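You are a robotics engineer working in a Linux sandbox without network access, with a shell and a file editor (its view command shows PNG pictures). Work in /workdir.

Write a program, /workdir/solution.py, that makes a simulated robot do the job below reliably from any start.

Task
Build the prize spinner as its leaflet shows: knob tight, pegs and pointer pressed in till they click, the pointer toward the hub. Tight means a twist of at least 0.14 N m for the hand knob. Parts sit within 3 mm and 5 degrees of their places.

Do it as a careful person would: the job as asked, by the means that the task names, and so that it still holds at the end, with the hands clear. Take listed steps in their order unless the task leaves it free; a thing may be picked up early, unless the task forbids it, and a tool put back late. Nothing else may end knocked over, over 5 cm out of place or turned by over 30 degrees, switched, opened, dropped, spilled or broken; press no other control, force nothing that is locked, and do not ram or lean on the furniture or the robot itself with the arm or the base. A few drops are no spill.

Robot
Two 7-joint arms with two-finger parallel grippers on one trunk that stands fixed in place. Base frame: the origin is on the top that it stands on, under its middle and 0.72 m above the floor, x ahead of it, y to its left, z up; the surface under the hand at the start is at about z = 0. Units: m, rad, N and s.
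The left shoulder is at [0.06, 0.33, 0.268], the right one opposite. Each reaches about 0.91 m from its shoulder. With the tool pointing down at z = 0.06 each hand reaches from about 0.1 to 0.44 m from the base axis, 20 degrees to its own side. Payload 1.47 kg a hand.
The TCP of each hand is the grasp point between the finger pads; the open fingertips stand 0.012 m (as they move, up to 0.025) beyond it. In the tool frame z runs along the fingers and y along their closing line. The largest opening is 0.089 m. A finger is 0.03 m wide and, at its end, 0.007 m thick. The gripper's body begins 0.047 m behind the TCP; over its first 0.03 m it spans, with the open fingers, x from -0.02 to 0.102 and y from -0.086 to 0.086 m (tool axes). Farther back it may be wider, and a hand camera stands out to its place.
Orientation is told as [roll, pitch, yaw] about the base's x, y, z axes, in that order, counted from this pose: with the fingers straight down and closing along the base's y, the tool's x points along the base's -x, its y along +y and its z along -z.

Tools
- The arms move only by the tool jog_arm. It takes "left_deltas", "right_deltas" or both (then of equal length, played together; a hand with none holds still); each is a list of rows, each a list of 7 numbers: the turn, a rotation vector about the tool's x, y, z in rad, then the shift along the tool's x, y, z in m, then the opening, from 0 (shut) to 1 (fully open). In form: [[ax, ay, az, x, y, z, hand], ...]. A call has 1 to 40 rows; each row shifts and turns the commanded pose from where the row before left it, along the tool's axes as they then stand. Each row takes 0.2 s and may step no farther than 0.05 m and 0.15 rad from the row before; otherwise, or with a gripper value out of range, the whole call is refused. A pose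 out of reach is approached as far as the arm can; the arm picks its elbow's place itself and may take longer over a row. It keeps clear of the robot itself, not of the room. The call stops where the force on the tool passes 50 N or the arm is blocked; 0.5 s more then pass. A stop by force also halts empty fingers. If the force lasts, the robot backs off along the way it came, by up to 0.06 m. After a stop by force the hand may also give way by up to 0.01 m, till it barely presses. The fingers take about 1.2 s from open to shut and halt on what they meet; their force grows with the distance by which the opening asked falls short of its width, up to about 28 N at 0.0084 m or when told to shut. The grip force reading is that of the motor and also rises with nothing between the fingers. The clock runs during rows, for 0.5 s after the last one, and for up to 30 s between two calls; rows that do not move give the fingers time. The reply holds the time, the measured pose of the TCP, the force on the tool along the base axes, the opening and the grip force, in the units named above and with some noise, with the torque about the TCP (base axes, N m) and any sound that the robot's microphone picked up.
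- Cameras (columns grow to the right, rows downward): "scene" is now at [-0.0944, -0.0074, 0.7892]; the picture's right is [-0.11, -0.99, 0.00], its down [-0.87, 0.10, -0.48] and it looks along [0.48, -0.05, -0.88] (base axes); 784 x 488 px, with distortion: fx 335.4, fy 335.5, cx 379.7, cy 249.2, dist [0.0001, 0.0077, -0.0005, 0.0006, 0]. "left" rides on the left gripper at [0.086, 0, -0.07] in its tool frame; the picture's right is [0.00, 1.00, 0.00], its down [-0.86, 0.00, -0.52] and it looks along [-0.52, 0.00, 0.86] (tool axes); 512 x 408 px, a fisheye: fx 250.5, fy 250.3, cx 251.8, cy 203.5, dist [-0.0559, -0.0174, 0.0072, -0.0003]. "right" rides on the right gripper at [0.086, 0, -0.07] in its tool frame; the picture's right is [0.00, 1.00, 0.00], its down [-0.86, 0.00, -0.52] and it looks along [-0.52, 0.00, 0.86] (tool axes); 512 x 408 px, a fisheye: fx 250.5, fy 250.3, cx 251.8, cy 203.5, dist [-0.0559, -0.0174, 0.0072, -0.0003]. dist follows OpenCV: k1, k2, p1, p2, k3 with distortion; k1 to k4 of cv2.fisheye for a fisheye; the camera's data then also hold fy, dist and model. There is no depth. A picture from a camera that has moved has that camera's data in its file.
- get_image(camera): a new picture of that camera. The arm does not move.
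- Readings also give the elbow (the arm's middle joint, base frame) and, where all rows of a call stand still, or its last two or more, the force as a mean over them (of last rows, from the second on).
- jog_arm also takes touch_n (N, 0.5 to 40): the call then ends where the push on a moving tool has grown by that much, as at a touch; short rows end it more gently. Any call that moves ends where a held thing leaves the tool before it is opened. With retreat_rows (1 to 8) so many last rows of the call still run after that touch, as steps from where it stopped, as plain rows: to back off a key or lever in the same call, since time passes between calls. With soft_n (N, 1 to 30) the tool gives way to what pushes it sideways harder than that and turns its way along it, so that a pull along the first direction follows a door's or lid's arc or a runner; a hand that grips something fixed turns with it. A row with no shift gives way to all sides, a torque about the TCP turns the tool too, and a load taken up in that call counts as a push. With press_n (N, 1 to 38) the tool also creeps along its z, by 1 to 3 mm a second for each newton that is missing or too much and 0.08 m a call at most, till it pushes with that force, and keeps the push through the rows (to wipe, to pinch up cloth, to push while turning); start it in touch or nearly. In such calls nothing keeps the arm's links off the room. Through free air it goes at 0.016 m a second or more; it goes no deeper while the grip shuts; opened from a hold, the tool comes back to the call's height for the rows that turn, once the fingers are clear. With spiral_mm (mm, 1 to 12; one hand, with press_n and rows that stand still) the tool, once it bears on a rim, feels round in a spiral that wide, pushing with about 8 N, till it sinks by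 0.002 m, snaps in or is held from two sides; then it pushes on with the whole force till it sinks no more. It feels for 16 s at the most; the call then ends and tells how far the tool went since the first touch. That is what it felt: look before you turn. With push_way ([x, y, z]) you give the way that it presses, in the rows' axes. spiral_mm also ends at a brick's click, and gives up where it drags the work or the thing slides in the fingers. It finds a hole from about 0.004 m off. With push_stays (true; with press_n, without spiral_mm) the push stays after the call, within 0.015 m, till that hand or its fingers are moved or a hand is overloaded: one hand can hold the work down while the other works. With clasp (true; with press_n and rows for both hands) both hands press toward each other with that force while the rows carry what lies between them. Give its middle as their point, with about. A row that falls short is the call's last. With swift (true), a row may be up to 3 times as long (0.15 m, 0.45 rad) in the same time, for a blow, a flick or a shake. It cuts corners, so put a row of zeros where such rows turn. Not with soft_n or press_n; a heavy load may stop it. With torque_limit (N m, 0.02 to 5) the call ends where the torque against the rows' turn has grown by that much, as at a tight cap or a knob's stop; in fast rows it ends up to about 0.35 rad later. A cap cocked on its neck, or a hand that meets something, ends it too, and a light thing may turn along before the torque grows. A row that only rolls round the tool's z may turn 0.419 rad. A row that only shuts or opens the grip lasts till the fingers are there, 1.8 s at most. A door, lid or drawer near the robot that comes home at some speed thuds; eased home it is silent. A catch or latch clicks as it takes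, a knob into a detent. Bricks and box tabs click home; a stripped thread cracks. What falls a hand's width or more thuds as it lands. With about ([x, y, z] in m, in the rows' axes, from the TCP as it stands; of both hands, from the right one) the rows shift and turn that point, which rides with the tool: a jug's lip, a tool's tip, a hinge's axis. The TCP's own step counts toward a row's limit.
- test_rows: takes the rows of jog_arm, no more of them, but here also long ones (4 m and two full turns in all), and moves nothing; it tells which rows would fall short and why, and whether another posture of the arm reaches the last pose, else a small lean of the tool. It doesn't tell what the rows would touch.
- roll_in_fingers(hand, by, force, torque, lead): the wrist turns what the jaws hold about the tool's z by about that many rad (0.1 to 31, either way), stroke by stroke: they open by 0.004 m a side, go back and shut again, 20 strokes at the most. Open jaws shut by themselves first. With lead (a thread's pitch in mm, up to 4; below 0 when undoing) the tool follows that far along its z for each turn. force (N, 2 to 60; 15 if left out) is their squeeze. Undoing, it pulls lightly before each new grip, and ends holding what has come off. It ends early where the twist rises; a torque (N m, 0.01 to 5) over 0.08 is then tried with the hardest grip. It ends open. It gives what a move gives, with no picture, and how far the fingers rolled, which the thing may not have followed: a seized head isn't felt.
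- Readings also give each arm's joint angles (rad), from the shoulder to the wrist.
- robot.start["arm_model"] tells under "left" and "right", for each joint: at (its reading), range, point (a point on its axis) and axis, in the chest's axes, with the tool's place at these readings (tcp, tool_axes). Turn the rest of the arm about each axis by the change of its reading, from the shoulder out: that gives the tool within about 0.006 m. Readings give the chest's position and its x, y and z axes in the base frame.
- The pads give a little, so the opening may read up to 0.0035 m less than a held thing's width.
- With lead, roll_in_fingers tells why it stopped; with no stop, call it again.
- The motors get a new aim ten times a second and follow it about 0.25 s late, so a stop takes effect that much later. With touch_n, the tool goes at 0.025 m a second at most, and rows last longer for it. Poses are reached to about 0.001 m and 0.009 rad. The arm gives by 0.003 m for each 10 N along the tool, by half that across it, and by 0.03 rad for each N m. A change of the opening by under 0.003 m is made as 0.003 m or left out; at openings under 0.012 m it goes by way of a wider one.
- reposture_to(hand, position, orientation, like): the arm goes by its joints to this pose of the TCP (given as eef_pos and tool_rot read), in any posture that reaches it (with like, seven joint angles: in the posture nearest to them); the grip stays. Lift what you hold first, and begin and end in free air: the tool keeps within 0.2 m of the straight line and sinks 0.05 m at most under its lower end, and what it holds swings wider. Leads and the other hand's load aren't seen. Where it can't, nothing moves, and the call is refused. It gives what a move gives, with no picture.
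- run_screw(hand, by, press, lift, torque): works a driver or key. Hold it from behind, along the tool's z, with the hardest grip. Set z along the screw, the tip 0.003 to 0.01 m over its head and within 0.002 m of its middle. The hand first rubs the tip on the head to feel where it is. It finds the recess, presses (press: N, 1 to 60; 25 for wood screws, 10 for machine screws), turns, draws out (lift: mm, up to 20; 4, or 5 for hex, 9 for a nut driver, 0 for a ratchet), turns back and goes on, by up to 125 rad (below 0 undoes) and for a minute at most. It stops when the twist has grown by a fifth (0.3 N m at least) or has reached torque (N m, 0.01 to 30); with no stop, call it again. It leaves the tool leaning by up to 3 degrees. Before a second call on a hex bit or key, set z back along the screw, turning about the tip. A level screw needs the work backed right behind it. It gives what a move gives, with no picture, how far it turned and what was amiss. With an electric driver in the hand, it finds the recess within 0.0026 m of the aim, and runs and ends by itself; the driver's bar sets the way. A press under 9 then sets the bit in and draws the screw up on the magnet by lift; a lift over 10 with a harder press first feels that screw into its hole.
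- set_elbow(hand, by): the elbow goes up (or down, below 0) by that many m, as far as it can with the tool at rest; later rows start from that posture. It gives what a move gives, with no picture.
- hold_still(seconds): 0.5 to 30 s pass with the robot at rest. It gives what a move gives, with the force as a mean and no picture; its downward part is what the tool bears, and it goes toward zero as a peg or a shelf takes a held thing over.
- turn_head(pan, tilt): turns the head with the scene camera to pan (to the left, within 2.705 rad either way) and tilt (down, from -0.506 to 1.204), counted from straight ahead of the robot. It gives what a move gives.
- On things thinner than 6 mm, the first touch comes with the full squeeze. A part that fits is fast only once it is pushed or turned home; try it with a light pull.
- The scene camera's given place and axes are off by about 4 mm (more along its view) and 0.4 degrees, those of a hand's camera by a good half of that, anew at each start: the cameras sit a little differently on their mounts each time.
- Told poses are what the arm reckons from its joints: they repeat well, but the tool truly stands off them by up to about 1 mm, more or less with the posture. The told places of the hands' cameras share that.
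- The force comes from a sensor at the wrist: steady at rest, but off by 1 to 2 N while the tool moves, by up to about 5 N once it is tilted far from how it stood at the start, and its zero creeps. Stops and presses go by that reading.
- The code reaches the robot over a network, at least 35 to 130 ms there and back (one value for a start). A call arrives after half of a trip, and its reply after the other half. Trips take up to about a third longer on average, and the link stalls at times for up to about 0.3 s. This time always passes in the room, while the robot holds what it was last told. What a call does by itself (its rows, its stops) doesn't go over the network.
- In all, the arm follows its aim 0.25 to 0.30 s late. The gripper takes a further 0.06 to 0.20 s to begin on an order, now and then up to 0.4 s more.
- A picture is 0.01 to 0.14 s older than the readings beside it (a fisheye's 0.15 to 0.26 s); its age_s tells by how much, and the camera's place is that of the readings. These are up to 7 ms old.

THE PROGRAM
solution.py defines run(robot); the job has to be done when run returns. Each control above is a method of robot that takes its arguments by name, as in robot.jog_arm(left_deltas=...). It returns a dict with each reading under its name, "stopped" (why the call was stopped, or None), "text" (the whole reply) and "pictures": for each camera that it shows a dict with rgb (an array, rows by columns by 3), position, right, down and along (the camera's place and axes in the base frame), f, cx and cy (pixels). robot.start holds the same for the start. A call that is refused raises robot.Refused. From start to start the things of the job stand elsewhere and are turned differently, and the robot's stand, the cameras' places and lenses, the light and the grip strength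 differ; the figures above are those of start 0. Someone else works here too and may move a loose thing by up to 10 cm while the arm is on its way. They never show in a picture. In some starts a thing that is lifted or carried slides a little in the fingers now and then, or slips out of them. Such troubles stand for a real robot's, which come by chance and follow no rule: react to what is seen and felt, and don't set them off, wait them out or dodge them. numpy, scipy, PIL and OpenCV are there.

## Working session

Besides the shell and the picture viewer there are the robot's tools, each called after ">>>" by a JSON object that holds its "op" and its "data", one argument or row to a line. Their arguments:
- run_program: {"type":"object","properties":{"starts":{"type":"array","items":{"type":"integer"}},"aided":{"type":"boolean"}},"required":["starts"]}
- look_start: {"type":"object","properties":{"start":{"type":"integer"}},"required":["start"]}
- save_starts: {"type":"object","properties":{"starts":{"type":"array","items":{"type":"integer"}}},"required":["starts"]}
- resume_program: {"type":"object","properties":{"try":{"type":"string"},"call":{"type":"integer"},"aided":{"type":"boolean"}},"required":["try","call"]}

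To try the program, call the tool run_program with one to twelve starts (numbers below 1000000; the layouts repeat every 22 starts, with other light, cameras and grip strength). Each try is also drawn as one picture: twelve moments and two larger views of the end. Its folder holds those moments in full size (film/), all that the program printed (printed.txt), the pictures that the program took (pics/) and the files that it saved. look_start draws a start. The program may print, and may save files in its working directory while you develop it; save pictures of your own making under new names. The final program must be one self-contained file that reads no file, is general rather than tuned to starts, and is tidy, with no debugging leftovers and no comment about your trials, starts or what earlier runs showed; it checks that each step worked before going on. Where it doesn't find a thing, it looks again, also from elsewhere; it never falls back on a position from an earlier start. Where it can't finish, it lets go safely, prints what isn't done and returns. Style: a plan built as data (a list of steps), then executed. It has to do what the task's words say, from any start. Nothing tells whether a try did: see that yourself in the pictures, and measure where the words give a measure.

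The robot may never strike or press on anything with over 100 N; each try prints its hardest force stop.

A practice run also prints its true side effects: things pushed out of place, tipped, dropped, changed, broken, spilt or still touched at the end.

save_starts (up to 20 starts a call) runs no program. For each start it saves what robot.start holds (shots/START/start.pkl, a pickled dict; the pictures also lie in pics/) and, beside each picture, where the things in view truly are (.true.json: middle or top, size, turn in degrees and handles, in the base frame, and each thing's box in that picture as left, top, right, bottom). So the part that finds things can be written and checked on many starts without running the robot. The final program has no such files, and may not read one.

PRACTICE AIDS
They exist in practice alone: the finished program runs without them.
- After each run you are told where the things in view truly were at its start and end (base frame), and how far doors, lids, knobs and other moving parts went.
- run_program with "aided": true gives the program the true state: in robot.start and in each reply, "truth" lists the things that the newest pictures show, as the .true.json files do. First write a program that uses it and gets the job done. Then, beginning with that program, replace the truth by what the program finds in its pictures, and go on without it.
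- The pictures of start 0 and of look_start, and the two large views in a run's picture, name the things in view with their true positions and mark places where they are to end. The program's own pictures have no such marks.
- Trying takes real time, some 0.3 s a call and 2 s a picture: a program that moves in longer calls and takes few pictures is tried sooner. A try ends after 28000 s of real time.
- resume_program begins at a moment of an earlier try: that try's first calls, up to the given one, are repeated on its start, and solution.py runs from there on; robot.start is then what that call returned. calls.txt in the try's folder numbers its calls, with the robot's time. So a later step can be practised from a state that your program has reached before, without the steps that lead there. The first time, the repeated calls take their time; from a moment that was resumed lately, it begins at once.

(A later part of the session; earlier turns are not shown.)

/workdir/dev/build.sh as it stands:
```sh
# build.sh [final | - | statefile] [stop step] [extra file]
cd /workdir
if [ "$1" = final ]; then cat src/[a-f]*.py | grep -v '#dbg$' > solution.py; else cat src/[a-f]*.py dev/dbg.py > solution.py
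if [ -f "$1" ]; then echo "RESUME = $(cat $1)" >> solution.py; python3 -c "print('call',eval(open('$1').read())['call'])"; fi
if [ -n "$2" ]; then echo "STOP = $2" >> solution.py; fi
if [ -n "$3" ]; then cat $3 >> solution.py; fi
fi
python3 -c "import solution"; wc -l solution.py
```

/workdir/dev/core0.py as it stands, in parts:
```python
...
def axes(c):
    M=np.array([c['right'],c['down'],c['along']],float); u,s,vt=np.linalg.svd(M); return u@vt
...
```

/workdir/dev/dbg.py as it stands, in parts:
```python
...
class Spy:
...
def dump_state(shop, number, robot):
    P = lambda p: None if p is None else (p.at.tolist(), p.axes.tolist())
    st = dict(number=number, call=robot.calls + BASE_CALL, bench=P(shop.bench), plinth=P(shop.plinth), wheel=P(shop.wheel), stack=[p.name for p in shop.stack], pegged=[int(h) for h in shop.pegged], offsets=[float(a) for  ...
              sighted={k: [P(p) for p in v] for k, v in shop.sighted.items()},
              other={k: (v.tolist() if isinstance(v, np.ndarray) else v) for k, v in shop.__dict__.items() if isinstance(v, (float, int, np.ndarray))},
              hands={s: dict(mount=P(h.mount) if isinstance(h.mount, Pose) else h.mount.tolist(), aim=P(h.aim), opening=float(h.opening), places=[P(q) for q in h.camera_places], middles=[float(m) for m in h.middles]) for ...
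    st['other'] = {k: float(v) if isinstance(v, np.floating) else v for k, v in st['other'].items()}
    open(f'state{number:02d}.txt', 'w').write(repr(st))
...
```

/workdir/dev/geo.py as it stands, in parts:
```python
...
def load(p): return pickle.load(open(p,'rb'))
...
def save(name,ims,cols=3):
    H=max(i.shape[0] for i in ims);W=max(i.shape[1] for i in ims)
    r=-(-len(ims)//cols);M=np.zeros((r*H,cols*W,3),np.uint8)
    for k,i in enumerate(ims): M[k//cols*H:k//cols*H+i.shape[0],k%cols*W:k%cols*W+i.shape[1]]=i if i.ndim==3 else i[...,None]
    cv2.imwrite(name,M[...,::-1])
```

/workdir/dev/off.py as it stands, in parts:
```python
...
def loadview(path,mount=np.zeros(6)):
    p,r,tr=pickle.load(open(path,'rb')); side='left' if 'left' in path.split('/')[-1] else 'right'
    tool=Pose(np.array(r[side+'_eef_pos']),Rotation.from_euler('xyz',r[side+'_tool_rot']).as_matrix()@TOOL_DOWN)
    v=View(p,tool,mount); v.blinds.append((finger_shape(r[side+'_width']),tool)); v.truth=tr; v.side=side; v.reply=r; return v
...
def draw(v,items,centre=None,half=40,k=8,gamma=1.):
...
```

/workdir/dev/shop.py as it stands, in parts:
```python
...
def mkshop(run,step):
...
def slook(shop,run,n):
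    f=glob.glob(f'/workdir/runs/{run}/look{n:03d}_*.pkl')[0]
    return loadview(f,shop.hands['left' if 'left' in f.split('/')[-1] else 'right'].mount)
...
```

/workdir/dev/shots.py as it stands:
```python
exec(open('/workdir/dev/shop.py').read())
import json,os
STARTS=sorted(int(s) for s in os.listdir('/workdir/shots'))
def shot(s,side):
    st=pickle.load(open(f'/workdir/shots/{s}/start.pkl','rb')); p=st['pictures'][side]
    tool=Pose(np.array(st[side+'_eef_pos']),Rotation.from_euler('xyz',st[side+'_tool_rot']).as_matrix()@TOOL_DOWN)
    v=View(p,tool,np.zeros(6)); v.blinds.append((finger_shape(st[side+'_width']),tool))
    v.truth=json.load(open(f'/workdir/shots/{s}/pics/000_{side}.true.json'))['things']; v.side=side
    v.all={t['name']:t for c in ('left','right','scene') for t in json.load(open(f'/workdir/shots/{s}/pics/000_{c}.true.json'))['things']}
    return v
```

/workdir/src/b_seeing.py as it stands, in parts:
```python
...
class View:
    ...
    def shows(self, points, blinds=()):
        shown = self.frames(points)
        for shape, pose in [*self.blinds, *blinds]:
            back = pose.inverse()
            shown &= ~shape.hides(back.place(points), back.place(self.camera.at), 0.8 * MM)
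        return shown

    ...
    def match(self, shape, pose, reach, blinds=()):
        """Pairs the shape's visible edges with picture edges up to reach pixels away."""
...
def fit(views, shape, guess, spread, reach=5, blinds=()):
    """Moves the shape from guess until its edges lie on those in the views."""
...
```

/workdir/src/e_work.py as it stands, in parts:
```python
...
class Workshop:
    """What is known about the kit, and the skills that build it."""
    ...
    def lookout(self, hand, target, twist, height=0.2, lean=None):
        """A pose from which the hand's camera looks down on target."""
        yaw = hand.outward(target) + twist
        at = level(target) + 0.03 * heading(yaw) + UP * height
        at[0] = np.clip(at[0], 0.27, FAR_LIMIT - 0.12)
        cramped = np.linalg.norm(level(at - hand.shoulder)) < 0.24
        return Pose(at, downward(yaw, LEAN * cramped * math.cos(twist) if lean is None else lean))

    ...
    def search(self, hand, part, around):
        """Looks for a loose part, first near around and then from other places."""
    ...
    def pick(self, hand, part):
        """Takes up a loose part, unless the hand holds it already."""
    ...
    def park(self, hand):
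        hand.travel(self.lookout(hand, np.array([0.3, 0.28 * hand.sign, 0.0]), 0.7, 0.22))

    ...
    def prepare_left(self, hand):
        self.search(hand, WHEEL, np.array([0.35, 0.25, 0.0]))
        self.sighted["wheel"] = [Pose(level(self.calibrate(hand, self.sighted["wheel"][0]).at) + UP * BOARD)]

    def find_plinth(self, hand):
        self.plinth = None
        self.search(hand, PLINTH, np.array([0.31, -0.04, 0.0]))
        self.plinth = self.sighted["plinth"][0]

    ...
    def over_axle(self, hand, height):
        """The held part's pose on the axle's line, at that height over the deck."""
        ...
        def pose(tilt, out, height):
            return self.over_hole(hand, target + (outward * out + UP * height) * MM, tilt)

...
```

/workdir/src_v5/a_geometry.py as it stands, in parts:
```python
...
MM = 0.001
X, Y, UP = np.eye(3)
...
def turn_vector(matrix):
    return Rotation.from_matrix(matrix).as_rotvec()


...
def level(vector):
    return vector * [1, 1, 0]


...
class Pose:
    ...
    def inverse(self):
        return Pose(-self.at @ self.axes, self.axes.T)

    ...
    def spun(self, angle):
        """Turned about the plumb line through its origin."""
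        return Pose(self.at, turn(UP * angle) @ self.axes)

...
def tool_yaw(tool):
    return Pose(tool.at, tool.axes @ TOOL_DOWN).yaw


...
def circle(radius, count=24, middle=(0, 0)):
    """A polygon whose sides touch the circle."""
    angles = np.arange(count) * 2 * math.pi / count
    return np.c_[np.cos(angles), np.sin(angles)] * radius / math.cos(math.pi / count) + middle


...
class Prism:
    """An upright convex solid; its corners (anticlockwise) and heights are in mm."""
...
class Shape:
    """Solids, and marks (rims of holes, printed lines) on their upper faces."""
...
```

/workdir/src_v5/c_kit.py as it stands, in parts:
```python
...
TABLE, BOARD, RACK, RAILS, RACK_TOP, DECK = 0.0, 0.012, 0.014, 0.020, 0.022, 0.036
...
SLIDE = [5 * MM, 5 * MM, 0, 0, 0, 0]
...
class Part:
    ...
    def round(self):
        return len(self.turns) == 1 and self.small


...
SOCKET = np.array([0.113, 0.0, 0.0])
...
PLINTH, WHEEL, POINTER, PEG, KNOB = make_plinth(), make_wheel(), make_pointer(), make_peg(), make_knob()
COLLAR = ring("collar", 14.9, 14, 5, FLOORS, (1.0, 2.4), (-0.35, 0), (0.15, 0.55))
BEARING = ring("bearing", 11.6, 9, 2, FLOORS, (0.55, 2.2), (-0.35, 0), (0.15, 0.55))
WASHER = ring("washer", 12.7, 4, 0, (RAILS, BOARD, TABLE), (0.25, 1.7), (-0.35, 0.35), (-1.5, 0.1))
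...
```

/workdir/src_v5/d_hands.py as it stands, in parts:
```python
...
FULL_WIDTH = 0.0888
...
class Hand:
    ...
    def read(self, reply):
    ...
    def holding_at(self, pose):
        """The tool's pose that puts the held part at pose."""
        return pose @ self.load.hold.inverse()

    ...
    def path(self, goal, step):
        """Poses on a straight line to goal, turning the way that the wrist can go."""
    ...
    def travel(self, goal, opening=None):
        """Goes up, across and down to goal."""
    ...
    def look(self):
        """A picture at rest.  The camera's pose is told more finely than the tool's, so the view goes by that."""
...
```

View /workdir/v/c3.png

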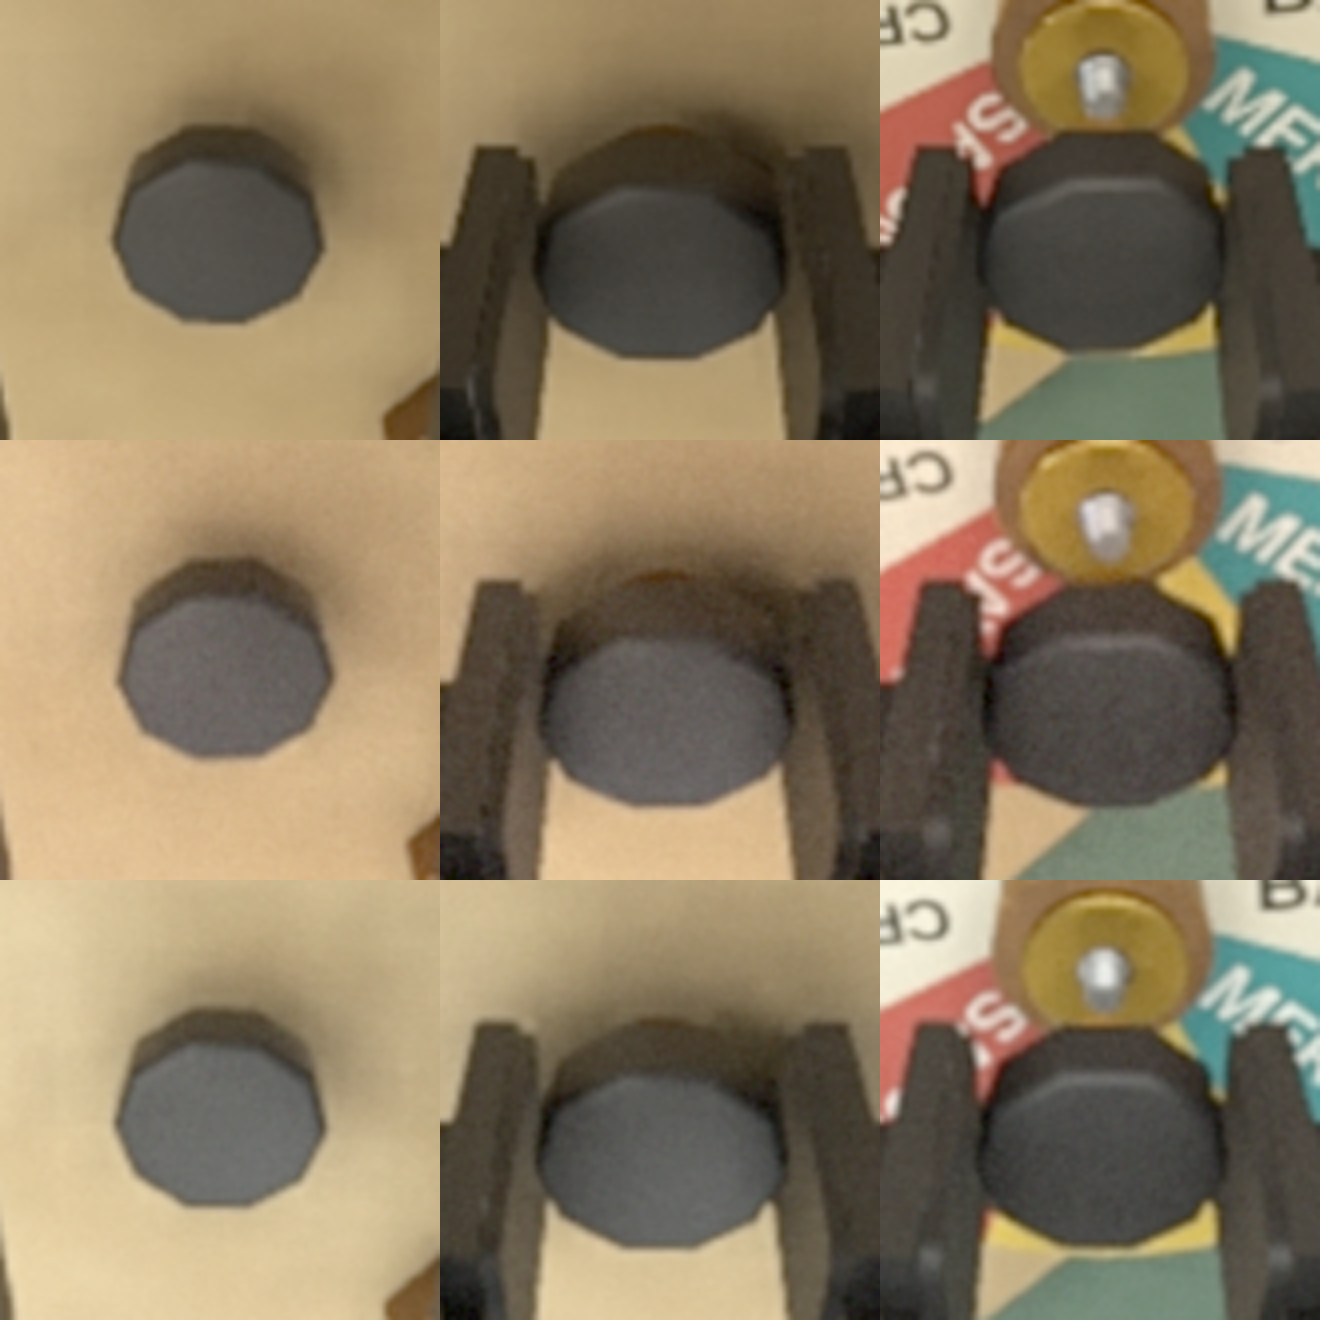

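```bash
cd /workdir && cat > /tmp/t6.py <<'E'
import glob,re,collections,numpy as np
D=collections.defaultdict(list)
for r in glob.glob('runs/050*')+glob.glob('runs/046*')+glob.glob('runs/039*'):
    k=0
    for l in open(r+'/printed.txt'):
        if 'gripped' in l: k=0
        m=re.search(r'hold (\w+) .*tw (\S+)',l)
        if m:
            k+=1; n=m.group(1); first=1 if n in('peg','pointer') else 2
            D[n,'grip' if k<first else 'first' if k==first else 'later'].append(float(m.group(2)))
for k in sorted(D):
    v=np.sort(D[k]); print(k,len(v),np.round(np.percentile(v,[0,5,25,50,75,95]),2),v[-6:])
E
python3 /tmp/t6.py
cat > /tmp/t7.py <<'E'
exec(open('/workdir/dev/shots.py').read())
data=[]
for r in sorted(glob.glob('runs/050*')+glob.glob('runs/046*')):
    run=r.split('/')[1]; txt=open(r+'/printed.txt').read()
    m=re.search(r'== screw the knob tight \(call \d+, look (\d+)',txt)
    if not m: continue
    shop=mkshop(run,7); n0=int(m.group(1)); data.append((run,shop,[slook(shop,run,n) for n in range(n0,n0+5)],shot(int(run.split('start')[1]),'left').all['hand knob']['centre']))
for rad,lo,hi in ((15.2,10.6,20.5),(15.5,10,22),(15.5,11,22),(15.5,12,22),(15.5,11,21.5),(15.5,11,21)):
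    sh=Shape([Prism(circle(rad),lo,hi)],plain=[Prism(circle(8.5),0,lo)]); out=[]
    for run,shop,vs,c in data:
        g=Pose(np.array([c[0],c[1],BOARD+shop.height_error]))
        s0=fit(vs[:2],sh,g,SLIDE,3); row=[s0.support]
        for v in vs[2:4]:
            s=fit([v],sh,s0.pose,SLIDE,3); row+=[(s.pose.at-s0.pose.at)@v.tool.axes[:,0]/MM,s.support]
        v=vs[3]; p=s.pose.spun(tool_yaw(v.tool)); s2=fit([v],sh,p,[2*MM,0,0,0,.02,0],3); row.append(np.degrees(turn_vector(p.axes.T@s2.pose.axes)[1]))
        out.append(row)
    print(rad,lo,hi,np.mean(out,0),np.std(out,0))
E
python3 /tmp/t7.py
```

```text
('bearing', 'first') 23 [-0.06 -0.05  0.03  0.08  0.12  0.36] [0.12 0.13 0.14 0.14 0.38 1.16]
('bearing', 'grip') 24 [-1.17 -1.01 -0.52 -0.24 -0.03  0.21] [0.03 0.04 0.09 0.16 0.22 0.79]
('collar', 'first') 23 [-0.46 -0.25 -0.15 -0.04  0.02  0.14] [0.03 0.08 0.12 0.14 0.14 0.17]
('collar', 'grip') 23 [-0.44 -0.39 -0.26 -0.08  0.04  0.15] [0.05 0.09 0.11 0.13 0.15 0.25]
('knob', 'first') 23 [-0.08  0.05  0.18  0.29  0.42  2.13] [0.43 0.54 0.61 0.9  2.27 2.58]
('knob', 'grip') 23 [-0.22 -0.15  0.    0.22  0.69  1.32] [0.73 0.85 0.88 0.99 1.36 1.51]
('knob', 'later') 2 [-0.89 -0.86 -0.73 -0.57 -0.42 -0.29] [-0.89 -0.26]
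('peg', 'first') 175 [-1.02 -0.56 -0.2   0.06  0.38  1.18] [1.72 1.76 2.24 2.37 3.06 3.53]
('peg', 'later') 218 [-1.32 -0.47 -0.27 -0.16 -0.08 -0.01] [0.07 0.13 0.17 0.22 0.29 0.93]
('pointer', 'first') 21 [-2.01 -1.31 -0.4   0.25  0.54  0.89] [0.54 0.56 0.71 0.81 0.89 1.07]
('pointer', 'later') 12 [-1.17 -1.01 -0.46 -0.25 -0.08  0.16] [-0.2  -0.17 -0.11 -0.    0.09  0.24]
('washer', 'first') 22 [-0.14 -0.06  0.05  0.12  0.18  0.58] [0.18 0.21 0.34 0.55 0.58 0.58]
('washer', 'grip') 23 [-0.24 -0.06  0.33  0.46  0.84  0.98] [0.88 0.92 0.94 0.95 0.98 1.38]
('wheel', 'first') 23 [-0.12 -0.07 -0.03 -0.02  0.    0.05] [-0.   -0.    0.01  0.03  0.05  0.27]
('wheel', 'grip') 24 [-0.97 -0.57 -0.3  -0.16  0.03  0.15] [0.04 0.07 0.1  0.14 0.15 0.2 ]
('wheel', 'later') 1 [2.66 2.66 2.66 2.66 2.66 2.66] [2.66]
15.2 10.6 20.5 [0.84 0.12 0.78 0.05 0.68 1.34] [0.01 0.35 0.03 0.37 0.06 0.38]
15.5 10 22 [ 0.72 -0.68  0.64 -0.3   0.48 -0.2 ] [0.03 0.4  0.04 0.37 0.09 0.85]
15.5 11 22 [ 0.75 -0.38  0.6  -0.14  0.51  0.29] [0.04 0.39 0.02 0.4  0.08 1.  ]
15.5 12 22 [0.75 0.05 0.54 0.01 0.5  0.91] [0.05 0.32 0.04 0.28 0.07 0.97]
15.5 11 21.5 [ 0.78 -0.48  0.59 -0.36  0.52  0.77] [0.05 0.32 0.04 0.41 0.09 1.09]
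15.5 11 21 [ 0.81 -0.23  0.56 -0.05  0.51  2.06] [0.04 0.25 0.04 0.51 0.09 0.96]
```

```bash
cd /workdir && for d in runs/038* runs/039* runs/046* runs/050*; do for n in $(grep -h 'left the tool' $d/printed.txt | awk '{print $2}'); do echo "$d $n $(grep -h "~ $n .*left the tool" $d/printed.txt | grep -o 'row [0-9]*') $(grep -h -A1 "~ $n .*left the tool" $d/printed.txt | tail -1 | grep -o 'the [a-z]* slipped')"; python3 - <<E
import re
L=[l for l in open('$d/calls.txt') if re.match(r'\s*\d+',l)]
print('    ',' | '.join(l.strip()[:42] for l in L[$n-4:$n]))
E
done; done; head -3 runs/050_start21/calls.txt | cut -c1-300
```

```text
runs/038_start0 69 row 5 the wheel slipped
     66 84.0 s jog_arm | 67 84.5 s get_image | 68 86.1 s jog_arm | 69 87.5 s jog_arm
runs/038_start0 350 row 4 the peg slipped
     347 590.8 s jog_arm | 348 591.3 s get_image | 349 592.9 s jog_arm | 350 594.0 s jog_arm
runs/038_start2 374 row 7 the peg slipped
     371 634.9 s jog_arm | 372 635.4 s get_image | 373 637.1 s jog_arm | 374 638.8 s jog_arm
runs/039_start6 222 row 7 the peg slipped
     219 478.0 s jog_arm | 220 478.5 s get_image | 221 480.2 s jog_arm | 222 482.1 s jog_arm
runs/046_start13 309 row 5 the peg slipped
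     306 595.3 s jog_arm | 307 595.9 s get_image | 308 597.5 s jog_arm | 309 598.9 s jog_arm
runs/046_start18 74 row 5 the wheel slipped
     71 104.9 s jog_arm | 72 106.4 s jog_arm | 73 106.9 s get_image | 74 108.4 s jog_arm
runs/046_start19 119 row 1 the washer slipped
     116 169.9 s get_image | 117 171.6 s jog_arm | 118 174.1 s jog_arm | 119 174.9 s jog_arm
runs/050_start21 376 row 8 the peg slipped
     373 706.7 s jog_arm | 374 707.2 s get_image | 375 708.9 s jog_arm | 376 711.0 s jog_arm
runs/050_start21 523 row 6 the peg slipped
     520 959.1 s jog_arm | 521 959.6 s get_image | 522 961.3 s jog_arm | 523 962.9 s jog_arm
runs/050_start22 52 row 3 the bearing slipped
     49 70.2 s jog_arm | 50 70.7 s get_image | 51 72.4 s jog_arm | 52 73.5 s jog_arm
1 2.8 s jog_arm
2 3.4 s get_image
3 5.2 s jog_arm
```

```bash
cd /workdir && cat > dev/e_drop.py <<'E'
import random
def drop_on_the_way(hand, goal):
    poses = hand.path(goal, 0.04); k = random.randint(1, len(poses) - 1)
    rows, before = [], hand.aim
    for i, pose in enumerate(poses):
        step = before.inverse() @ pose; before = pose
        rows.append([*map(float, np.r_[turn_vector(step.axes), step.at]), 0.0 if i < k - 2 else (hand.load.part.width + 0.006) / FULL_WIDTH])
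    hand.opening = hand.load.part.width + 0.006; name = hand.load.part.name; hand.load = None
    hand.read(hand.robot.jog_arm(**{hand.side + "_deltas": rows[:40]})); hand.aim = hand.tool
    print("DROP", name, k, len(poses))
def _run(robot):
    robot = Spy(robot); shop = Workshop(robot); L, R = shop.hands['left'], shop.hands['right']
    random.seed(int(robot.start['right_eef_pos'][0] * 1e4))
    shop.prepare_left(L); shop.find_plinth(L); dump_state(shop, 0, robot)
    for hand, part in ((L, COLLAR), (L, BEARING), (R, WASHER), (R, KNOB), (R, POINTER), (L, WHEEL)):
        try:
            hand.lost_at = None; shop.pick(hand, part)
            goal = hand.holding_at(shop.plinth @ Pose(SOCKET)) if part is POINTER else hand.holding_at(shop.over_axle(hand, .077))
            goal = Pose(level(goal.at) + UP * hand.aim.at[2] + Y * 0.11 * (part is WHEEL), goal.axes)
            drop_on_the_way(hand, goal)
            at = hand.tool.at
            if part in (BEARING, POINTER, WHEEL):
                for dy, twist in ((0, 0.6), (0.1, 1.5), (0.2, 0.6)):
                    hand.travel(shop.lookout(hand, np.array([0.3, shop.plinth.at[1] + dy * hand.sign, 0]), twist), FULL_WIDTH); hand.look()
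                shop.park(hand)
        except Trouble as t: print(part.name, t); hand.load = None
    for t in robot.get_image(camera='scene')['truth'] if 0 else robot.r.get_image(camera='scene')['truth']:
        if t['name'].split()[-1] in ('collar', 'bearing', 'washer', 'knob', 'pointer', 'wheel'): print('END', t['name'].split()[-1], t['centre'], t['tilt'])
E
sh dev/build.sh - 99 dev/e_drop.py
```

```text
1743 solution.py
```

>>> {"op": "run_program", "data": {
  "starts": [0,1,2,3,4,5,6,7],
  "aided": true
}}

```text
start 0: the program ran to its end; ended at 177 s after 109 calls; force stops 0; side effects: none; picture: runs/051_start0/film.png
truly, at the start (base frame, m): spinner plinth middle [0.304, -0.084, 0.055], turned -91.0 degrees; axle collar middle [0.233, 0.322, 0.019], turned -91.0 degrees; thrust bearing middle [0.232, 0.247, 0.017], turned -91.0 degrees; thick washer middle [0.366, -0.402, 0.022], turned -91.0 degrees; painted wheel middle [0.405, 0.268, 0.026], turned -91.0 degrees; wheel peg middle [0.222, -0.228, 0.029], turned -1.0 degrees; wheel peg middle [0.222, -0.286, 0.029], turned -1.0 degrees; wheel peg middle [0.221, -0.344, 0.029], turned -1.0 degrees; wheel peg middle [0.221, -0.402, 0.029], turned -1.0 degrees; wheel peg middle [0.282, -0.228, 0.029], turned -1.0 degrees; wheel peg middle [0.282, -0.286, 0.029], turned -1.0 degrees; wheel peg middle [0.281, -0.344, 0.029], turned -1.0 degrees; wheel peg middle [0.281, -0.402, 0.029], turned -1.0 degrees; hand knob middle [0.367, -0.324, 0.023], turned -1.0 degrees; wheel pointer middle [0.366, -0.244, 0.046], turned -91.0 degrees; spinner board middle [0.344, -0.034, 0.013], turned -91.0 degrees
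truly, at the end (base frame, m): spinner plinth middle [0.304, -0.084, 0.055], turned -91.0 degrees; axle collar middle [0.07, -0.035, 0.007], turned 24.0 degrees; thrust bearing middle [0.287, 0.022, 0.017], turned -129.0 degrees; thick washer middle [0.312, -0.197, 0.014], turned -124.0 degrees; painted wheel middle [0.331, 0.124, 0.026], turned -90.0 degrees; wheel peg middle [0.222, -0.228, 0.029], turned -1.0 degrees; wheel peg middle [0.222, -0.286, 0.029], turned -1.0 degrees; wheel peg middle [0.221, -0.344, 0.029], turned -1.0 degrees; wheel peg middle [0.221, -0.402, 0.029], turned -1.0 degrees; wheel peg middle [0.282, -0.228, 0.029], turned -1.0 degrees; wheel peg middle [0.282, -0.286, 0.029], turned -1.0 degrees; wheel peg middle [0.281, -0.344, 0.029], turned -1.0 degrees; wheel peg middle [0.281, -0.402, 0.029], turned -1.0 degrees; hand knob middle [0.319, -0.241, 0.025], turned 140.0 degrees; wheel pointer middle [0.371, -0.173, 0.044], turned -91.0 degrees; spinner board middle [0.344, -0.034, 0.013], turned -91.0 degrees

start 1: the program ran to its end; ended at 209 s after 129 calls; force stops 0; side effects: none; picture: runs/051_start1/film.png
truly, at the start (base frame, m): spinner plinth middle [0.296, -0.073, 0.055], turned -91.0 degrees; axle collar middle [0.229, 0.334, 0.019], turned -91.0 degrees; thrust bearing middle [0.227, 0.259, 0.017], turned -91.0 degrees; thick washer middle [0.354, -0.392, 0.022], turned -91.0 degrees; painted wheel middle [0.401, 0.278, 0.026], turned -91.0 degrees; wheel peg middle [0.213, -0.216, 0.029], turned -1.0 degrees; wheel peg middle [0.211, -0.274, 0.029], turned -1.0 degrees; wheel peg middle [0.21, -0.332, 0.029], turned -1.0 degrees; wheel peg middle [0.209, -0.39, 0.029], turned -1.0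 degrees; wheel peg middle [0.273, -0.217, 0.029], turned -1.0 degrees; wheel peg middle [0.271, -0.275, 0.029], turned -1.0 degrees; wheel peg middle [0.27, -0.333, 0.029], turned -1.0 degrees; wheel peg middle [0.269, -0.391, 0.029], turned -1.0 degrees; hand knob middle [0.356, -0.314, 0.023], turned -1.0 degrees; wheel pointer middle [0.356, -0.234, 0.046], turned -91.0 degrees; spinner board middle [0.337, -0.024, 0.013], turned -91.0 degrees
truly, at the end (base frame, m): spinner plinth middle [0.296, -0.073, 0.055], turned -91.0 degrees; axle collar middle [0.247, 0.263, 0.025], turned -105.0 degrees; thrust bearing middle [0.226, 0.259, 0.017], turned -91.0 degrees; thick washer middle [0.354, -0.367, 0.014], turned -78.0 degrees; painted wheel middle [0.394, 0.262, 0.026], turned -89.0 degrees; wheel peg middle [0.213, -0.216, 0.029], turned -1.0 degrees; wheel peg middle [0.211, -0.274, 0.029], turned -1.0 degrees; wheel peg middle [0.21, -0.332, 0.029], turned -1.0 degrees; wheel peg middle [0.209, -0.39, 0.029], turned -1.0 degrees; wheel peg middle [0.273, -0.217, 0.029], turned -1.0 degrees; wheel peg middle [0.271, -0.275, 0.029], turned -1.0 degrees; wheel peg middle [0.27, -0.333, 0.029], turned -1.0 degrees; wheel peg middle [0.269, -0.391, 0.029], turned -1.0 degrees; hand knob middle [0.331, -0.346, 0.023], turned -48.0 degrees; wheel pointer middle [0.305, -0.208, 0.023], turned 18.0 degrees; spinner board middle [0.337, -0.024, 0.013], turned -91.0 degrees

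start 2: the program ran to its end; ended at 195 s after 118 calls; force stops 0; side effects: none; picture: runs/051_start2/film.png
truly, at the start (base frame, m): spinner plinth middle [0.323, -0.092, 0.055], turned -90.0 degrees; axle collar middle [0.249, 0.313, 0.019], turned -90.0 degrees; thrust bearing middle [0.249, 0.238, 0.017], turned -90.0 degrees; thick washer middle [0.388, -0.41, 0.022], turned -90.0 degrees; painted wheel middle [0.422, 0.261, 0.026], turned -90.0 degrees; wheel peg middle [0.243, -0.237, 0.029], turned 0.0 degrees; wheel peg middle [0.243, -0.295, 0.029], turned 0.0 degrees; wheel peg middle [0.243, -0.353, 0.029], turned 0.0 degrees; wheel peg middle [0.243, -0.411, 0.029], turned 0.0 degrees; wheel peg middle [0.303, -0.237, 0.029], turned 0.0 degrees; wheel peg middle [0.303, -0.295, 0.029], turned 0.0 degrees; wheel peg middle [0.303, -0.353, 0.029], turned 0.0 degrees; wheel peg middle [0.303, -0.411, 0.029], turned 0.0 degrees; hand knob middle [0.388, -0.332, 0.023], turned 0.0 degrees; wheel pointer middle [0.387, -0.252, 0.046], turned -90.0 degrees; spinner board middle [0.364, -0.042, 0.013], turned -90.0 degrees
truly, at the end (base frame, m): spinner plinth middle [0.323, -0.092, 0.055], turned -90.0 degrees; axle collar middle [0.26, 0.207, 0.019], turned -98.0 degrees; thrust bearing middle [0.249, 0.238, 0.017], turned -90.0 degrees; thick washer middle [0.384, -0.369, 0.014], turned 1.0 degrees; painted wheel middle [0.418, 0.237, 0.026], turned -86.0 degrees; wheel peg middle [0.243, -0.237, 0.029], turned 0.0 degrees; wheel peg middle [0.243, -0.295, 0.029], turned 0.0 degrees; wheel peg middle [0.243, -0.353, 0.029], turned 0.0 degrees; wheel peg middle [0.243, -0.411, 0.029], turned 0.0 degrees; wheel peg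 middle [0.303, -0.237, 0.029], turned 0.0 degrees; wheel peg middle [0.303, -0.295, 0.029], turned 0.0 degrees; wheel peg middle [0.303, -0.353, 0.029], turned 0.0 degrees; wheel peg middle [0.303, -0.411, 0.029], turned 0.0 degrees; hand knob middle [0.394, -0.314, 0.023], turned -63.0 degrees; wheel pointer middle [0.412, -0.216, 0.029], turned -147.0 degrees; spinner board middle [0.364, -0.042, 0.013], turned -90.0 degrees

start 3: the program ran to its end; ended at 270 s after 158 calls; force stops 0; side effects: none; picture: runs/051_start3/film.png
truly, at the start (base frame, m): spinner plinth middle [0.299, -0.072, 0.055], turned -91.0 degrees; axle collar middle [0.229, 0.334, 0.019], turned -91.0 degrees; thrust bearing middle [0.228, 0.259, 0.017], turned -91.0 degrees; thick washer middle [0.359, -0.391, 0.022], turned -91.0 degrees; painted wheel middle [0.402, 0.28, 0.026], turned -91.0 degrees; wheel peg middle [0.217, -0.216, 0.029], turned -1.0 degrees; wheel peg middle [0.216, -0.274, 0.029], turned -1.0 degrees; wheel peg middle [0.215, -0.332, 0.029], turned -1.0 degrees; wheel peg middle [0.214, -0.39, 0.029], turned -1.0 degrees; wheel peg middle [0.277, -0.217, 0.029], turned -1.0 degrees; wheel peg middle [0.276, -0.275, 0.029], turned -1.0 degrees; wheel peg middle [0.275, -0.333, 0.029], turned -1.0 degrees; wheel peg middle [0.274, -0.391, 0.029], turned -1.0 degrees; hand knob middle [0.36, -0.313, 0.023], turned -1.0 degrees; wheel pointer middle [0.36, -0.233, 0.046], turned -91.0 degrees; spinner board middle [0.339, -0.023, 0.013], turned -91.0 degrees
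truly, at the end (base frame, m): spinner plinth middle [0.299, -0.072, 0.055], turned -91.0 degrees; axle collar middle [0.232, 0.301, 0.019], turned -94.0 degrees; thrust bearing middle [0.264, -0.016, 0.041], turned -150.0 degrees; thick washer middle [0.347, -0.347, 0.014], turned -98.0 degrees; painted wheel middle [0.322, 0.133, 0.026], turned -89.0 degrees; wheel peg middle [0.217, -0.216, 0.029], turned -1.0 degrees; wheel peg middle [0.216, -0.274, 0.029], turned -1.0 degrees; wheel peg middle [0.215, -0.332, 0.029], turned -1.0 degrees; wheel peg middle [0.214, -0.39, 0.029], turned -1.0 degrees; wheel peg middle [0.277, -0.217, 0.029], turned -1.0 degrees; wheel peg middle [0.276, -0.275, 0.029], turned -1.0 degrees; wheel peg middle [0.275, -0.333, 0.029], turned -1.0 degrees; wheel peg middle [0.274, -0.391, 0.029], turned -1.0 degrees; hand knob middle [0.36, -0.313, 0.023], turned -1.0 degrees; wheel pointer middle [0.379, -0.124, 0.047], turned -30.0 degrees; spinner board middle [0.339, -0.023, 0.013], turned -91.0 degrees

start 4: the program ran to its end; ended at 244 s after 145 calls; force stops 0; side effects: none; picture: runs/051_start4/film.png
truly, at the start (base frame, m): spinner plinth middle [0.322, -0.085, 0.055], turned -90.0 degrees; axle collar middle [0.246, 0.32, 0.019], turned -90.0 degrees; thrust bearing middle [0.246, 0.245, 0.017], turned -90.0 degrees; thick washer middle [0.388, -0.403, 0.022], turned -90.0 degrees; painted wheel middle [0.419, 0.268, 0.026], turned -90.0 degrees; wheel peg middle [0.242, -0.23, 0.029], turned 0.0 degrees; wheel peg middle [0.243, -0.288, 0.029], turned 0.0 degrees; wheel peg middle [0.243, -0.346, 0.029], turned 0.0 degrees; wheel peg middle [0.243, -0.404, 0.029], turned 0.0 degrees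; wheel peg middle [0.302, -0.23, 0.029], turned 0.0 degrees; wheel peg middle [0.303, -0.288, 0.029], turned 0.0 degrees; wheel peg middle [0.303, -0.346, 0.029], turned 0.0 degrees; wheel peg middle [0.303, -0.404, 0.029], turned 0.0 degrees; hand knob middle [0.388, -0.325, 0.023], turned 0.0 degrees; wheel pointer middle [0.386, -0.245, 0.046], turned -90.0 degrees; spinner board middle [0.362, -0.035, 0.013], turned -90.0 degrees
truly, at the end (base frame, m): spinner plinth middle [0.322, -0.085, 0.055], turned -90.0 degrees; axle collar middle [0.288, -0.036, 0.043], turned -97.0 degrees; thrust bearing middle [0.256, 0.18, 0.017], turned -111.0 degrees; thick washer middle [0.392, -0.373, 0.014], turned -113.0 degrees; painted wheel middle [0.414, 0.263, 0.026], turned -86.0 degrees; wheel peg middle [0.243, -0.231, 0.029], turned 0.0 degrees; wheel peg middle [0.243, -0.289, 0.029], turned 0.0 degrees; wheel peg middle [0.243, -0.347, 0.029], turned 0.0 degrees; wheel peg middle [0.243, -0.405, 0.029], turned 0.0 degrees; wheel peg middle [0.303, -0.23, 0.029], turned 0.0 degrees; wheel peg middle [0.303, -0.288, 0.029], turned 0.0 degrees; wheel peg middle [0.303, -0.346, 0.029], turned 0.0 degrees; wheel peg middle [0.303, -0.404, 0.029], turned 0.0 degrees; hand knob middle [0.349, -0.341, 0.023], turned -99.0 degrees; wheel pointer middle [0.41, -0.211, 0.028], turned -79.0 degrees; spinner board middle [0.362, -0.035, 0.013], turned -90.0 degrees

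start 5: the program ran to its end; ended at 203 s after 118 calls; force stops 0; side effects: none; picture: runs/051_start5/film.png
truly, at the start (base frame, m): spinner plinth middle [0.302, -0.073, 0.055], turned -88.0 degrees; axle collar middle [0.21, 0.328, 0.019], turned -88.0 degrees; thrust bearing middle [0.213, 0.253, 0.017], turned -88.0 degrees; thick washer middle [0.38, -0.388, 0.022], turned -88.0 degrees; painted wheel middle [0.385, 0.283, 0.026], turned -88.0 degrees; wheel peg middle [0.228, -0.222, 0.029], turned 2.0 degrees; wheel peg middle [0.231, -0.28, 0.029], turned 2.0 degrees; wheel peg middle [0.233, -0.338, 0.029], turned 2.0 degrees; wheel peg middle [0.236, -0.396, 0.029], turned 2.0 degrees; wheel peg middle [0.288, -0.219, 0.029], turned 2.0 degrees; wheel peg middle [0.291, -0.277, 0.029], turned 2.0 degrees; wheel peg middle [0.293, -0.335, 0.029], turned 2.0 degrees; wheel peg middle [0.296, -0.393, 0.029], turned 2.0 degrees; hand knob middle [0.377, -0.31, 0.023], turned 2.0 degrees; wheel pointer middle [0.372, -0.231, 0.046], turned -88.0 degrees; spinner board middle [0.34, -0.022, 0.013], turned -88.0 degrees
truly, at the end (base frame, m): spinner plinth middle [0.302, -0.073, 0.055], turned -88.0 degrees; axle collar middle [0.245, 0.115, 0.019], turned -104.0 degrees; thrust bearing middle [0.212, 0.083, 0.017], turned -152.0 degrees; thick washer middle [0.364, -0.343, 0.014], turned -97.0 degrees; painted wheel middle [0.358, 0.22, 0.026], turned -87.0 degrees; wheel peg middle [0.228, -0.222, 0.029], turned 2.0 degrees; wheel peg middle [0.231, -0.28, 0.029], turned 2.0 degrees; wheel peg middle [0.233, -0.338, 0.029], turned 2.0 degrees; wheel peg middle [0.236, -0.396, 0.029], turned 2.0 degrees; wheel peg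 middle [0.288, -0.219, 0.029], turned 2.0 degrees; wheel peg middle [0.291, -0.277, 0.029], turned 2.0 degrees; wheel peg middle [0.293, -0.335, 0.029], turned 2.0 degrees; wheel peg middle [0.296, -0.393, 0.029], turned 2.0 degrees; hand knob middle [0.353, -0.141, 0.047], turned 124.0 degrees; wheel pointer middle [0.374, -0.199, 0.03], turned -88.0 degrees; spinner board middle [0.34, -0.022, 0.013], turned -88.0 degrees

start 6: the program ran to its end; ended at 192 s after 110 calls; force stops 0; side effects: none; picture: runs/051_start6/film.png
truly, at the start (base frame, m): spinner plinth middle [0.318, -0.094, 0.055], turned -90.0 degrees; axle collar middle [0.24, 0.31, 0.019], turned -90.0 degrees; thrust bearing middle [0.241, 0.235, 0.017], turned -90.0 degrees; thick washer middle [0.384, -0.412, 0.022], turned -90.0 degrees; painted wheel middle [0.414, 0.259, 0.026], turned -90.0 degrees; wheel peg middle [0.238, -0.24, 0.029], turned 0.0 degrees; wheel peg middle [0.239, -0.298, 0.029], turned 0.0 degrees; wheel peg middle [0.239, -0.356, 0.029], turned 0.0 degrees; wheel peg middle [0.239, -0.414, 0.029], turned 0.0 degrees; wheel peg middle [0.298, -0.24, 0.029], turned 0.0 degrees; wheel peg middle [0.299, -0.298, 0.029], turned 0.0 degrees; wheel peg middle [0.299, -0.356, 0.029], turned 0.0 degrees; wheel peg middle [0.299, -0.414, 0.029], turned 0.0 degrees; hand knob middle [0.384, -0.334, 0.023], turned 0.0 degrees; wheel pointer middle [0.382, -0.254, 0.046], turned -90.0 degrees; spinner board middle [0.357, -0.044, 0.013], turned -90.0 degrees
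truly, at the end (base frame, m): spinner plinth middle [0.318, -0.094, 0.055], turned -90.0 degrees; axle collar middle [0.273, 0.05, 0.019], turned -118.0 degrees; thrust bearing middle [0.252, 0.152, 0.017], turned -103.0 degrees; thick washer middle [0.317, -0.21, 0.019], turned 106.0 degrees; painted wheel middle [0.378, 0.188, 0.026], turned -89.0 degrees; wheel peg middle [0.238, -0.24, 0.029], turned 0.0 degrees; wheel peg middle [0.239, -0.298, 0.029], turned 0.0 degrees; wheel peg middle [0.239, -0.356, 0.029], turned 0.0 degrees; wheel peg middle [0.239, -0.414, 0.029], turned 0.0 degrees; wheel peg middle [0.298, -0.24, 0.029], turned 0.0 degrees; wheel peg middle [0.299, -0.298, 0.029], turned 0.0 degrees; wheel peg middle [0.299, -0.356, 0.029], turned 0.0 degrees; wheel peg middle [0.299, -0.414, 0.029], turned 0.0 degrees; hand knob middle [0.398, -0.328, 0.023], turned 24.0 degrees; wheel pointer middle [0.516, -0.138, 0.02], turned 0.0 degrees; spinner board middle [0.357, -0.044, 0.013], turned -90.0 degrees

start 7: the program ran to its end; ended at 199 s after 119 calls; force stops 0; side effects: none; picture: runs/051_start7/film.png
truly, at the start (base frame, m): spinner plinth middle [0.305, -0.073, 0.055], turned -92.0 degrees; axle collar middle [0.241, 0.334, 0.019], turned -92.0 degrees; thrust bearing middle [0.239, 0.259, 0.017], turned -92.0 degrees; thick washer middle [0.361, -0.392, 0.022], turned -92.0 degrees; painted wheel middle [0.412, 0.277, 0.026], turned -92.0 degrees; wheel peg middle [0.221, -0.216, 0.029], turned -2.0 degrees; wheel peg middle [0.22, -0.274, 0.029], turned -2.0 degrees; wheel peg middle [0.218, -0.332, 0.029], turned -2.0 degrees; wheel peg middle [0.216, -0.39, 0.029], turned -2.0 degrees; wheel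 peg middle [0.281, -0.217, 0.029], turned -2.0 degrees; wheel peg middle [0.28, -0.275, 0.029], turned -2.0 degrees; wheel peg middle [0.278, -0.333, 0.029], turned -2.0 degrees; wheel peg middle [0.276, -0.391, 0.029], turned -2.0 degrees; hand knob middle [0.363, -0.314, 0.023], turned -2.0 degrees; wheel pointer middle [0.364, -0.234, 0.046], turned -92.0 degrees; spinner board middle [0.346, -0.024, 0.013], turned -92.0 degrees
truly, at the end (base frame, m): spinner plinth middle [0.305, -0.073, 0.055], turned -92.0 degrees; axle collar middle [0.287, 0.121, 0.019], turned -90.0 degrees; thrust bearing middle [0.242, 0.22, 0.017], turned -118.0 degrees; thick washer middle [0.356, -0.36, 0.014], turned -96.0 degrees; painted wheel middle [0.413, 0.266, 0.026], turned -85.0 degrees; wheel peg middle [0.221, -0.216, 0.029], turned -2.0 degrees; wheel peg middle [0.22, -0.274, 0.029], turned -2.0 degrees; wheel peg middle [0.218, -0.332, 0.029], turned -2.0 degrees; wheel peg middle [0.216, -0.39, 0.029], turned -2.0 degrees; wheel peg middle [0.281, -0.217, 0.029], turned -2.0 degrees; wheel peg middle [0.28, -0.275, 0.029], turned -2.0 degrees; wheel peg middle [0.278, -0.333, 0.029], turned -2.0 degrees; wheel peg middle [0.276, -0.391, 0.029], turned -2.0 degrees; hand knob middle [0.366, -0.298, 0.025], turned 88.0 degrees; wheel pointer middle [0.44, -0.182, 0.021], turned 84.0 degrees; spinner board middle [0.346, -0.024, 0.013], turned -92.0 degrees
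```

```bash
cd /workdir && for d in runs/051*; do echo $d; grep -v '^ \|^$' $d/printed.txt | sed 's/DROP //; s/END //' | tr '\n' ';' | cut -c1-700; echo; done
cat > /tmp/t8.py <<'E'
exec(open('/workdir/dev/shop.py').read())
ims=[]
def best(run,name):
    c=[]
    for f in sorted(glob.glob(f'runs/{run}/look*.pkl')):
        v=loadview(f); t=[t for t in v.truth or [] if name in t['name']]
        if t and t[0]['tilt']>8 and v.shows(np.array([t[0]['centre']]))[0]: c.append((np.linalg.norm(v.camera.at-t[0]['centre']),f,v,t[0]))
    return min(c,key=lambda a:a[0]) if c else None
for s in range(8):
    for name in ('collar','bearing','washer','knob','pointer'):
        b=best(f'051_start{s}',name)
        if b:
            im=draw(b[2],[],np.array(b[3]['centre']),half=55,k=3,gamma=.8); cv2.putText(im,f"{s} {name} {b[3]['tilt']}",(5,20),0,.7,(255,255,0),2); ims.append(im)
save('v/c3.png',ims,5)
E
python3 /tmp/t8.py
```

```text
runs/051_start0
collar 9 11;bearing 6 9;washer 7 9;knob the knob does not sit right in the fingers;pointer 2 4;wheel 5 7;collar [0.07, -0.035, 0.007] 180;bearing [0.287, 0.022, 0.017] 0;washer [0.312, -0.197, 0.014] 0;wheel [0.331, 0.124, 0.026] 0;knob [0.319, -0.241, 0.025] 55;pointer [0.371, -0.173, 0.044] 82;

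runs/051_start1
collar 3 11;bearing the left hand cannot reach [0.223 0.263 0.067];washer the washer does not sit right in the fingers;knob 1 7;pointer 1 4;wheel 2 7;collar [0.247, 0.263, 0.025] 27;bearing [0.226, 0.259, 0.017] 0;washer [0.354, -0.367, 0.014] 0;wheel [0.394, 0.262, 0.026] 0;knob [0.331, -0.346, 0.023] 180;pointer [0.305, -0.208, 0.023] 89;

runs/051_start2
collar 4 11;bearing the left hand cannot reach [0.247 0.241 0.067];washer the washer does not sit right in the fingers;knob the knob does not sit right in the fingers;pointer 3 5;wheel 2 7;collar [0.26, 0.207, 0.019] 0;bearing [0.249, 0.238, 0.017] 0;washer [0.384, -0.369, 0.014] 0;wheel [0.418, 0.237, 0.026] 0;knob [0.394, -0.314, 0.023] 180;pointer [0.412, -0.216, 0.029] 86;

runs/051_start3
collar 2 11;bearing 12 13;washer 1 9;knob the knob could not be picked up;pointer 3 4;wheel 5 7;collar [0.232, 0.301, 0.019] 0;bearing [0.264, -0.016, 0.041] 0;washer [0.347, -0.347, 0.014] 0;wheel [0.322, 0.133, 0.026] 0;knob [0.36, -0.313, 0.023] 0;pointer [0.379, -0.124, 0.047] 89;

runs/051_start4
collar 9 11;bearing 3 9;washer the washer does not sit right in the fingers;knob 2 7;pointer 1 4;wheel 2 7;collar [0.288, -0.036, 0.043] 0;bearing [0.256, 0.18, 0.017] 0;washer [0.392, -0.373, 0.014] 0;wheel [0.414, 0.263, 0.026] 0;knob [0.349, -0.341, 0.023] 180;pointer [0.41, -0.211, 0.028] 84;

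runs/051_start5
collar 8 13;bearing 9 10;washer 3 9;knob 10 12;pointer 2 5;wheel 3 7;collar [0.245, 0.115, 0.019] 0;bearing [0.212, 0.083, 0.017] 0;washer [0.364, -0.343, 0.014] 0;wheel [0.358, 0.22, 0.026] 0;knob [0.353, -0.141, 0.047] 180;pointer [0.374, -0.199, 0.03] 66;

runs/051_start6
collar 8 11;bearing 3 9;washer 8 9;knob 2 11;pointer 4 5;wheel 3 7;collar [0.273, 0.05, 0.019] 0;bearing [0.252, 0.152, 0.017] 0;washer [0.317, -0.21, 0.019] 152;wheel [0.378, 0.188, 0.026] 0;knob [0.398, -0.328, 0.023] 0;pointer [0.516, -0.138, 0.02] 83;

runs/051_start7
collar 6 10;bearing 1 9;washer 1 9;knob 3 12;pointer 1 5;wheel 1 7;collar [0.287, 0.121, 0.019] 0;bearing [0.242, 0.22, 0.017] 0;washer [0.356, -0.36, 0.014] 0;wheel [0.413, 0.266, 0.026] 0;knob [0.366, -0.298, 0.025] 55;pointer [0.44, -0.182, 0.021] 86;
```

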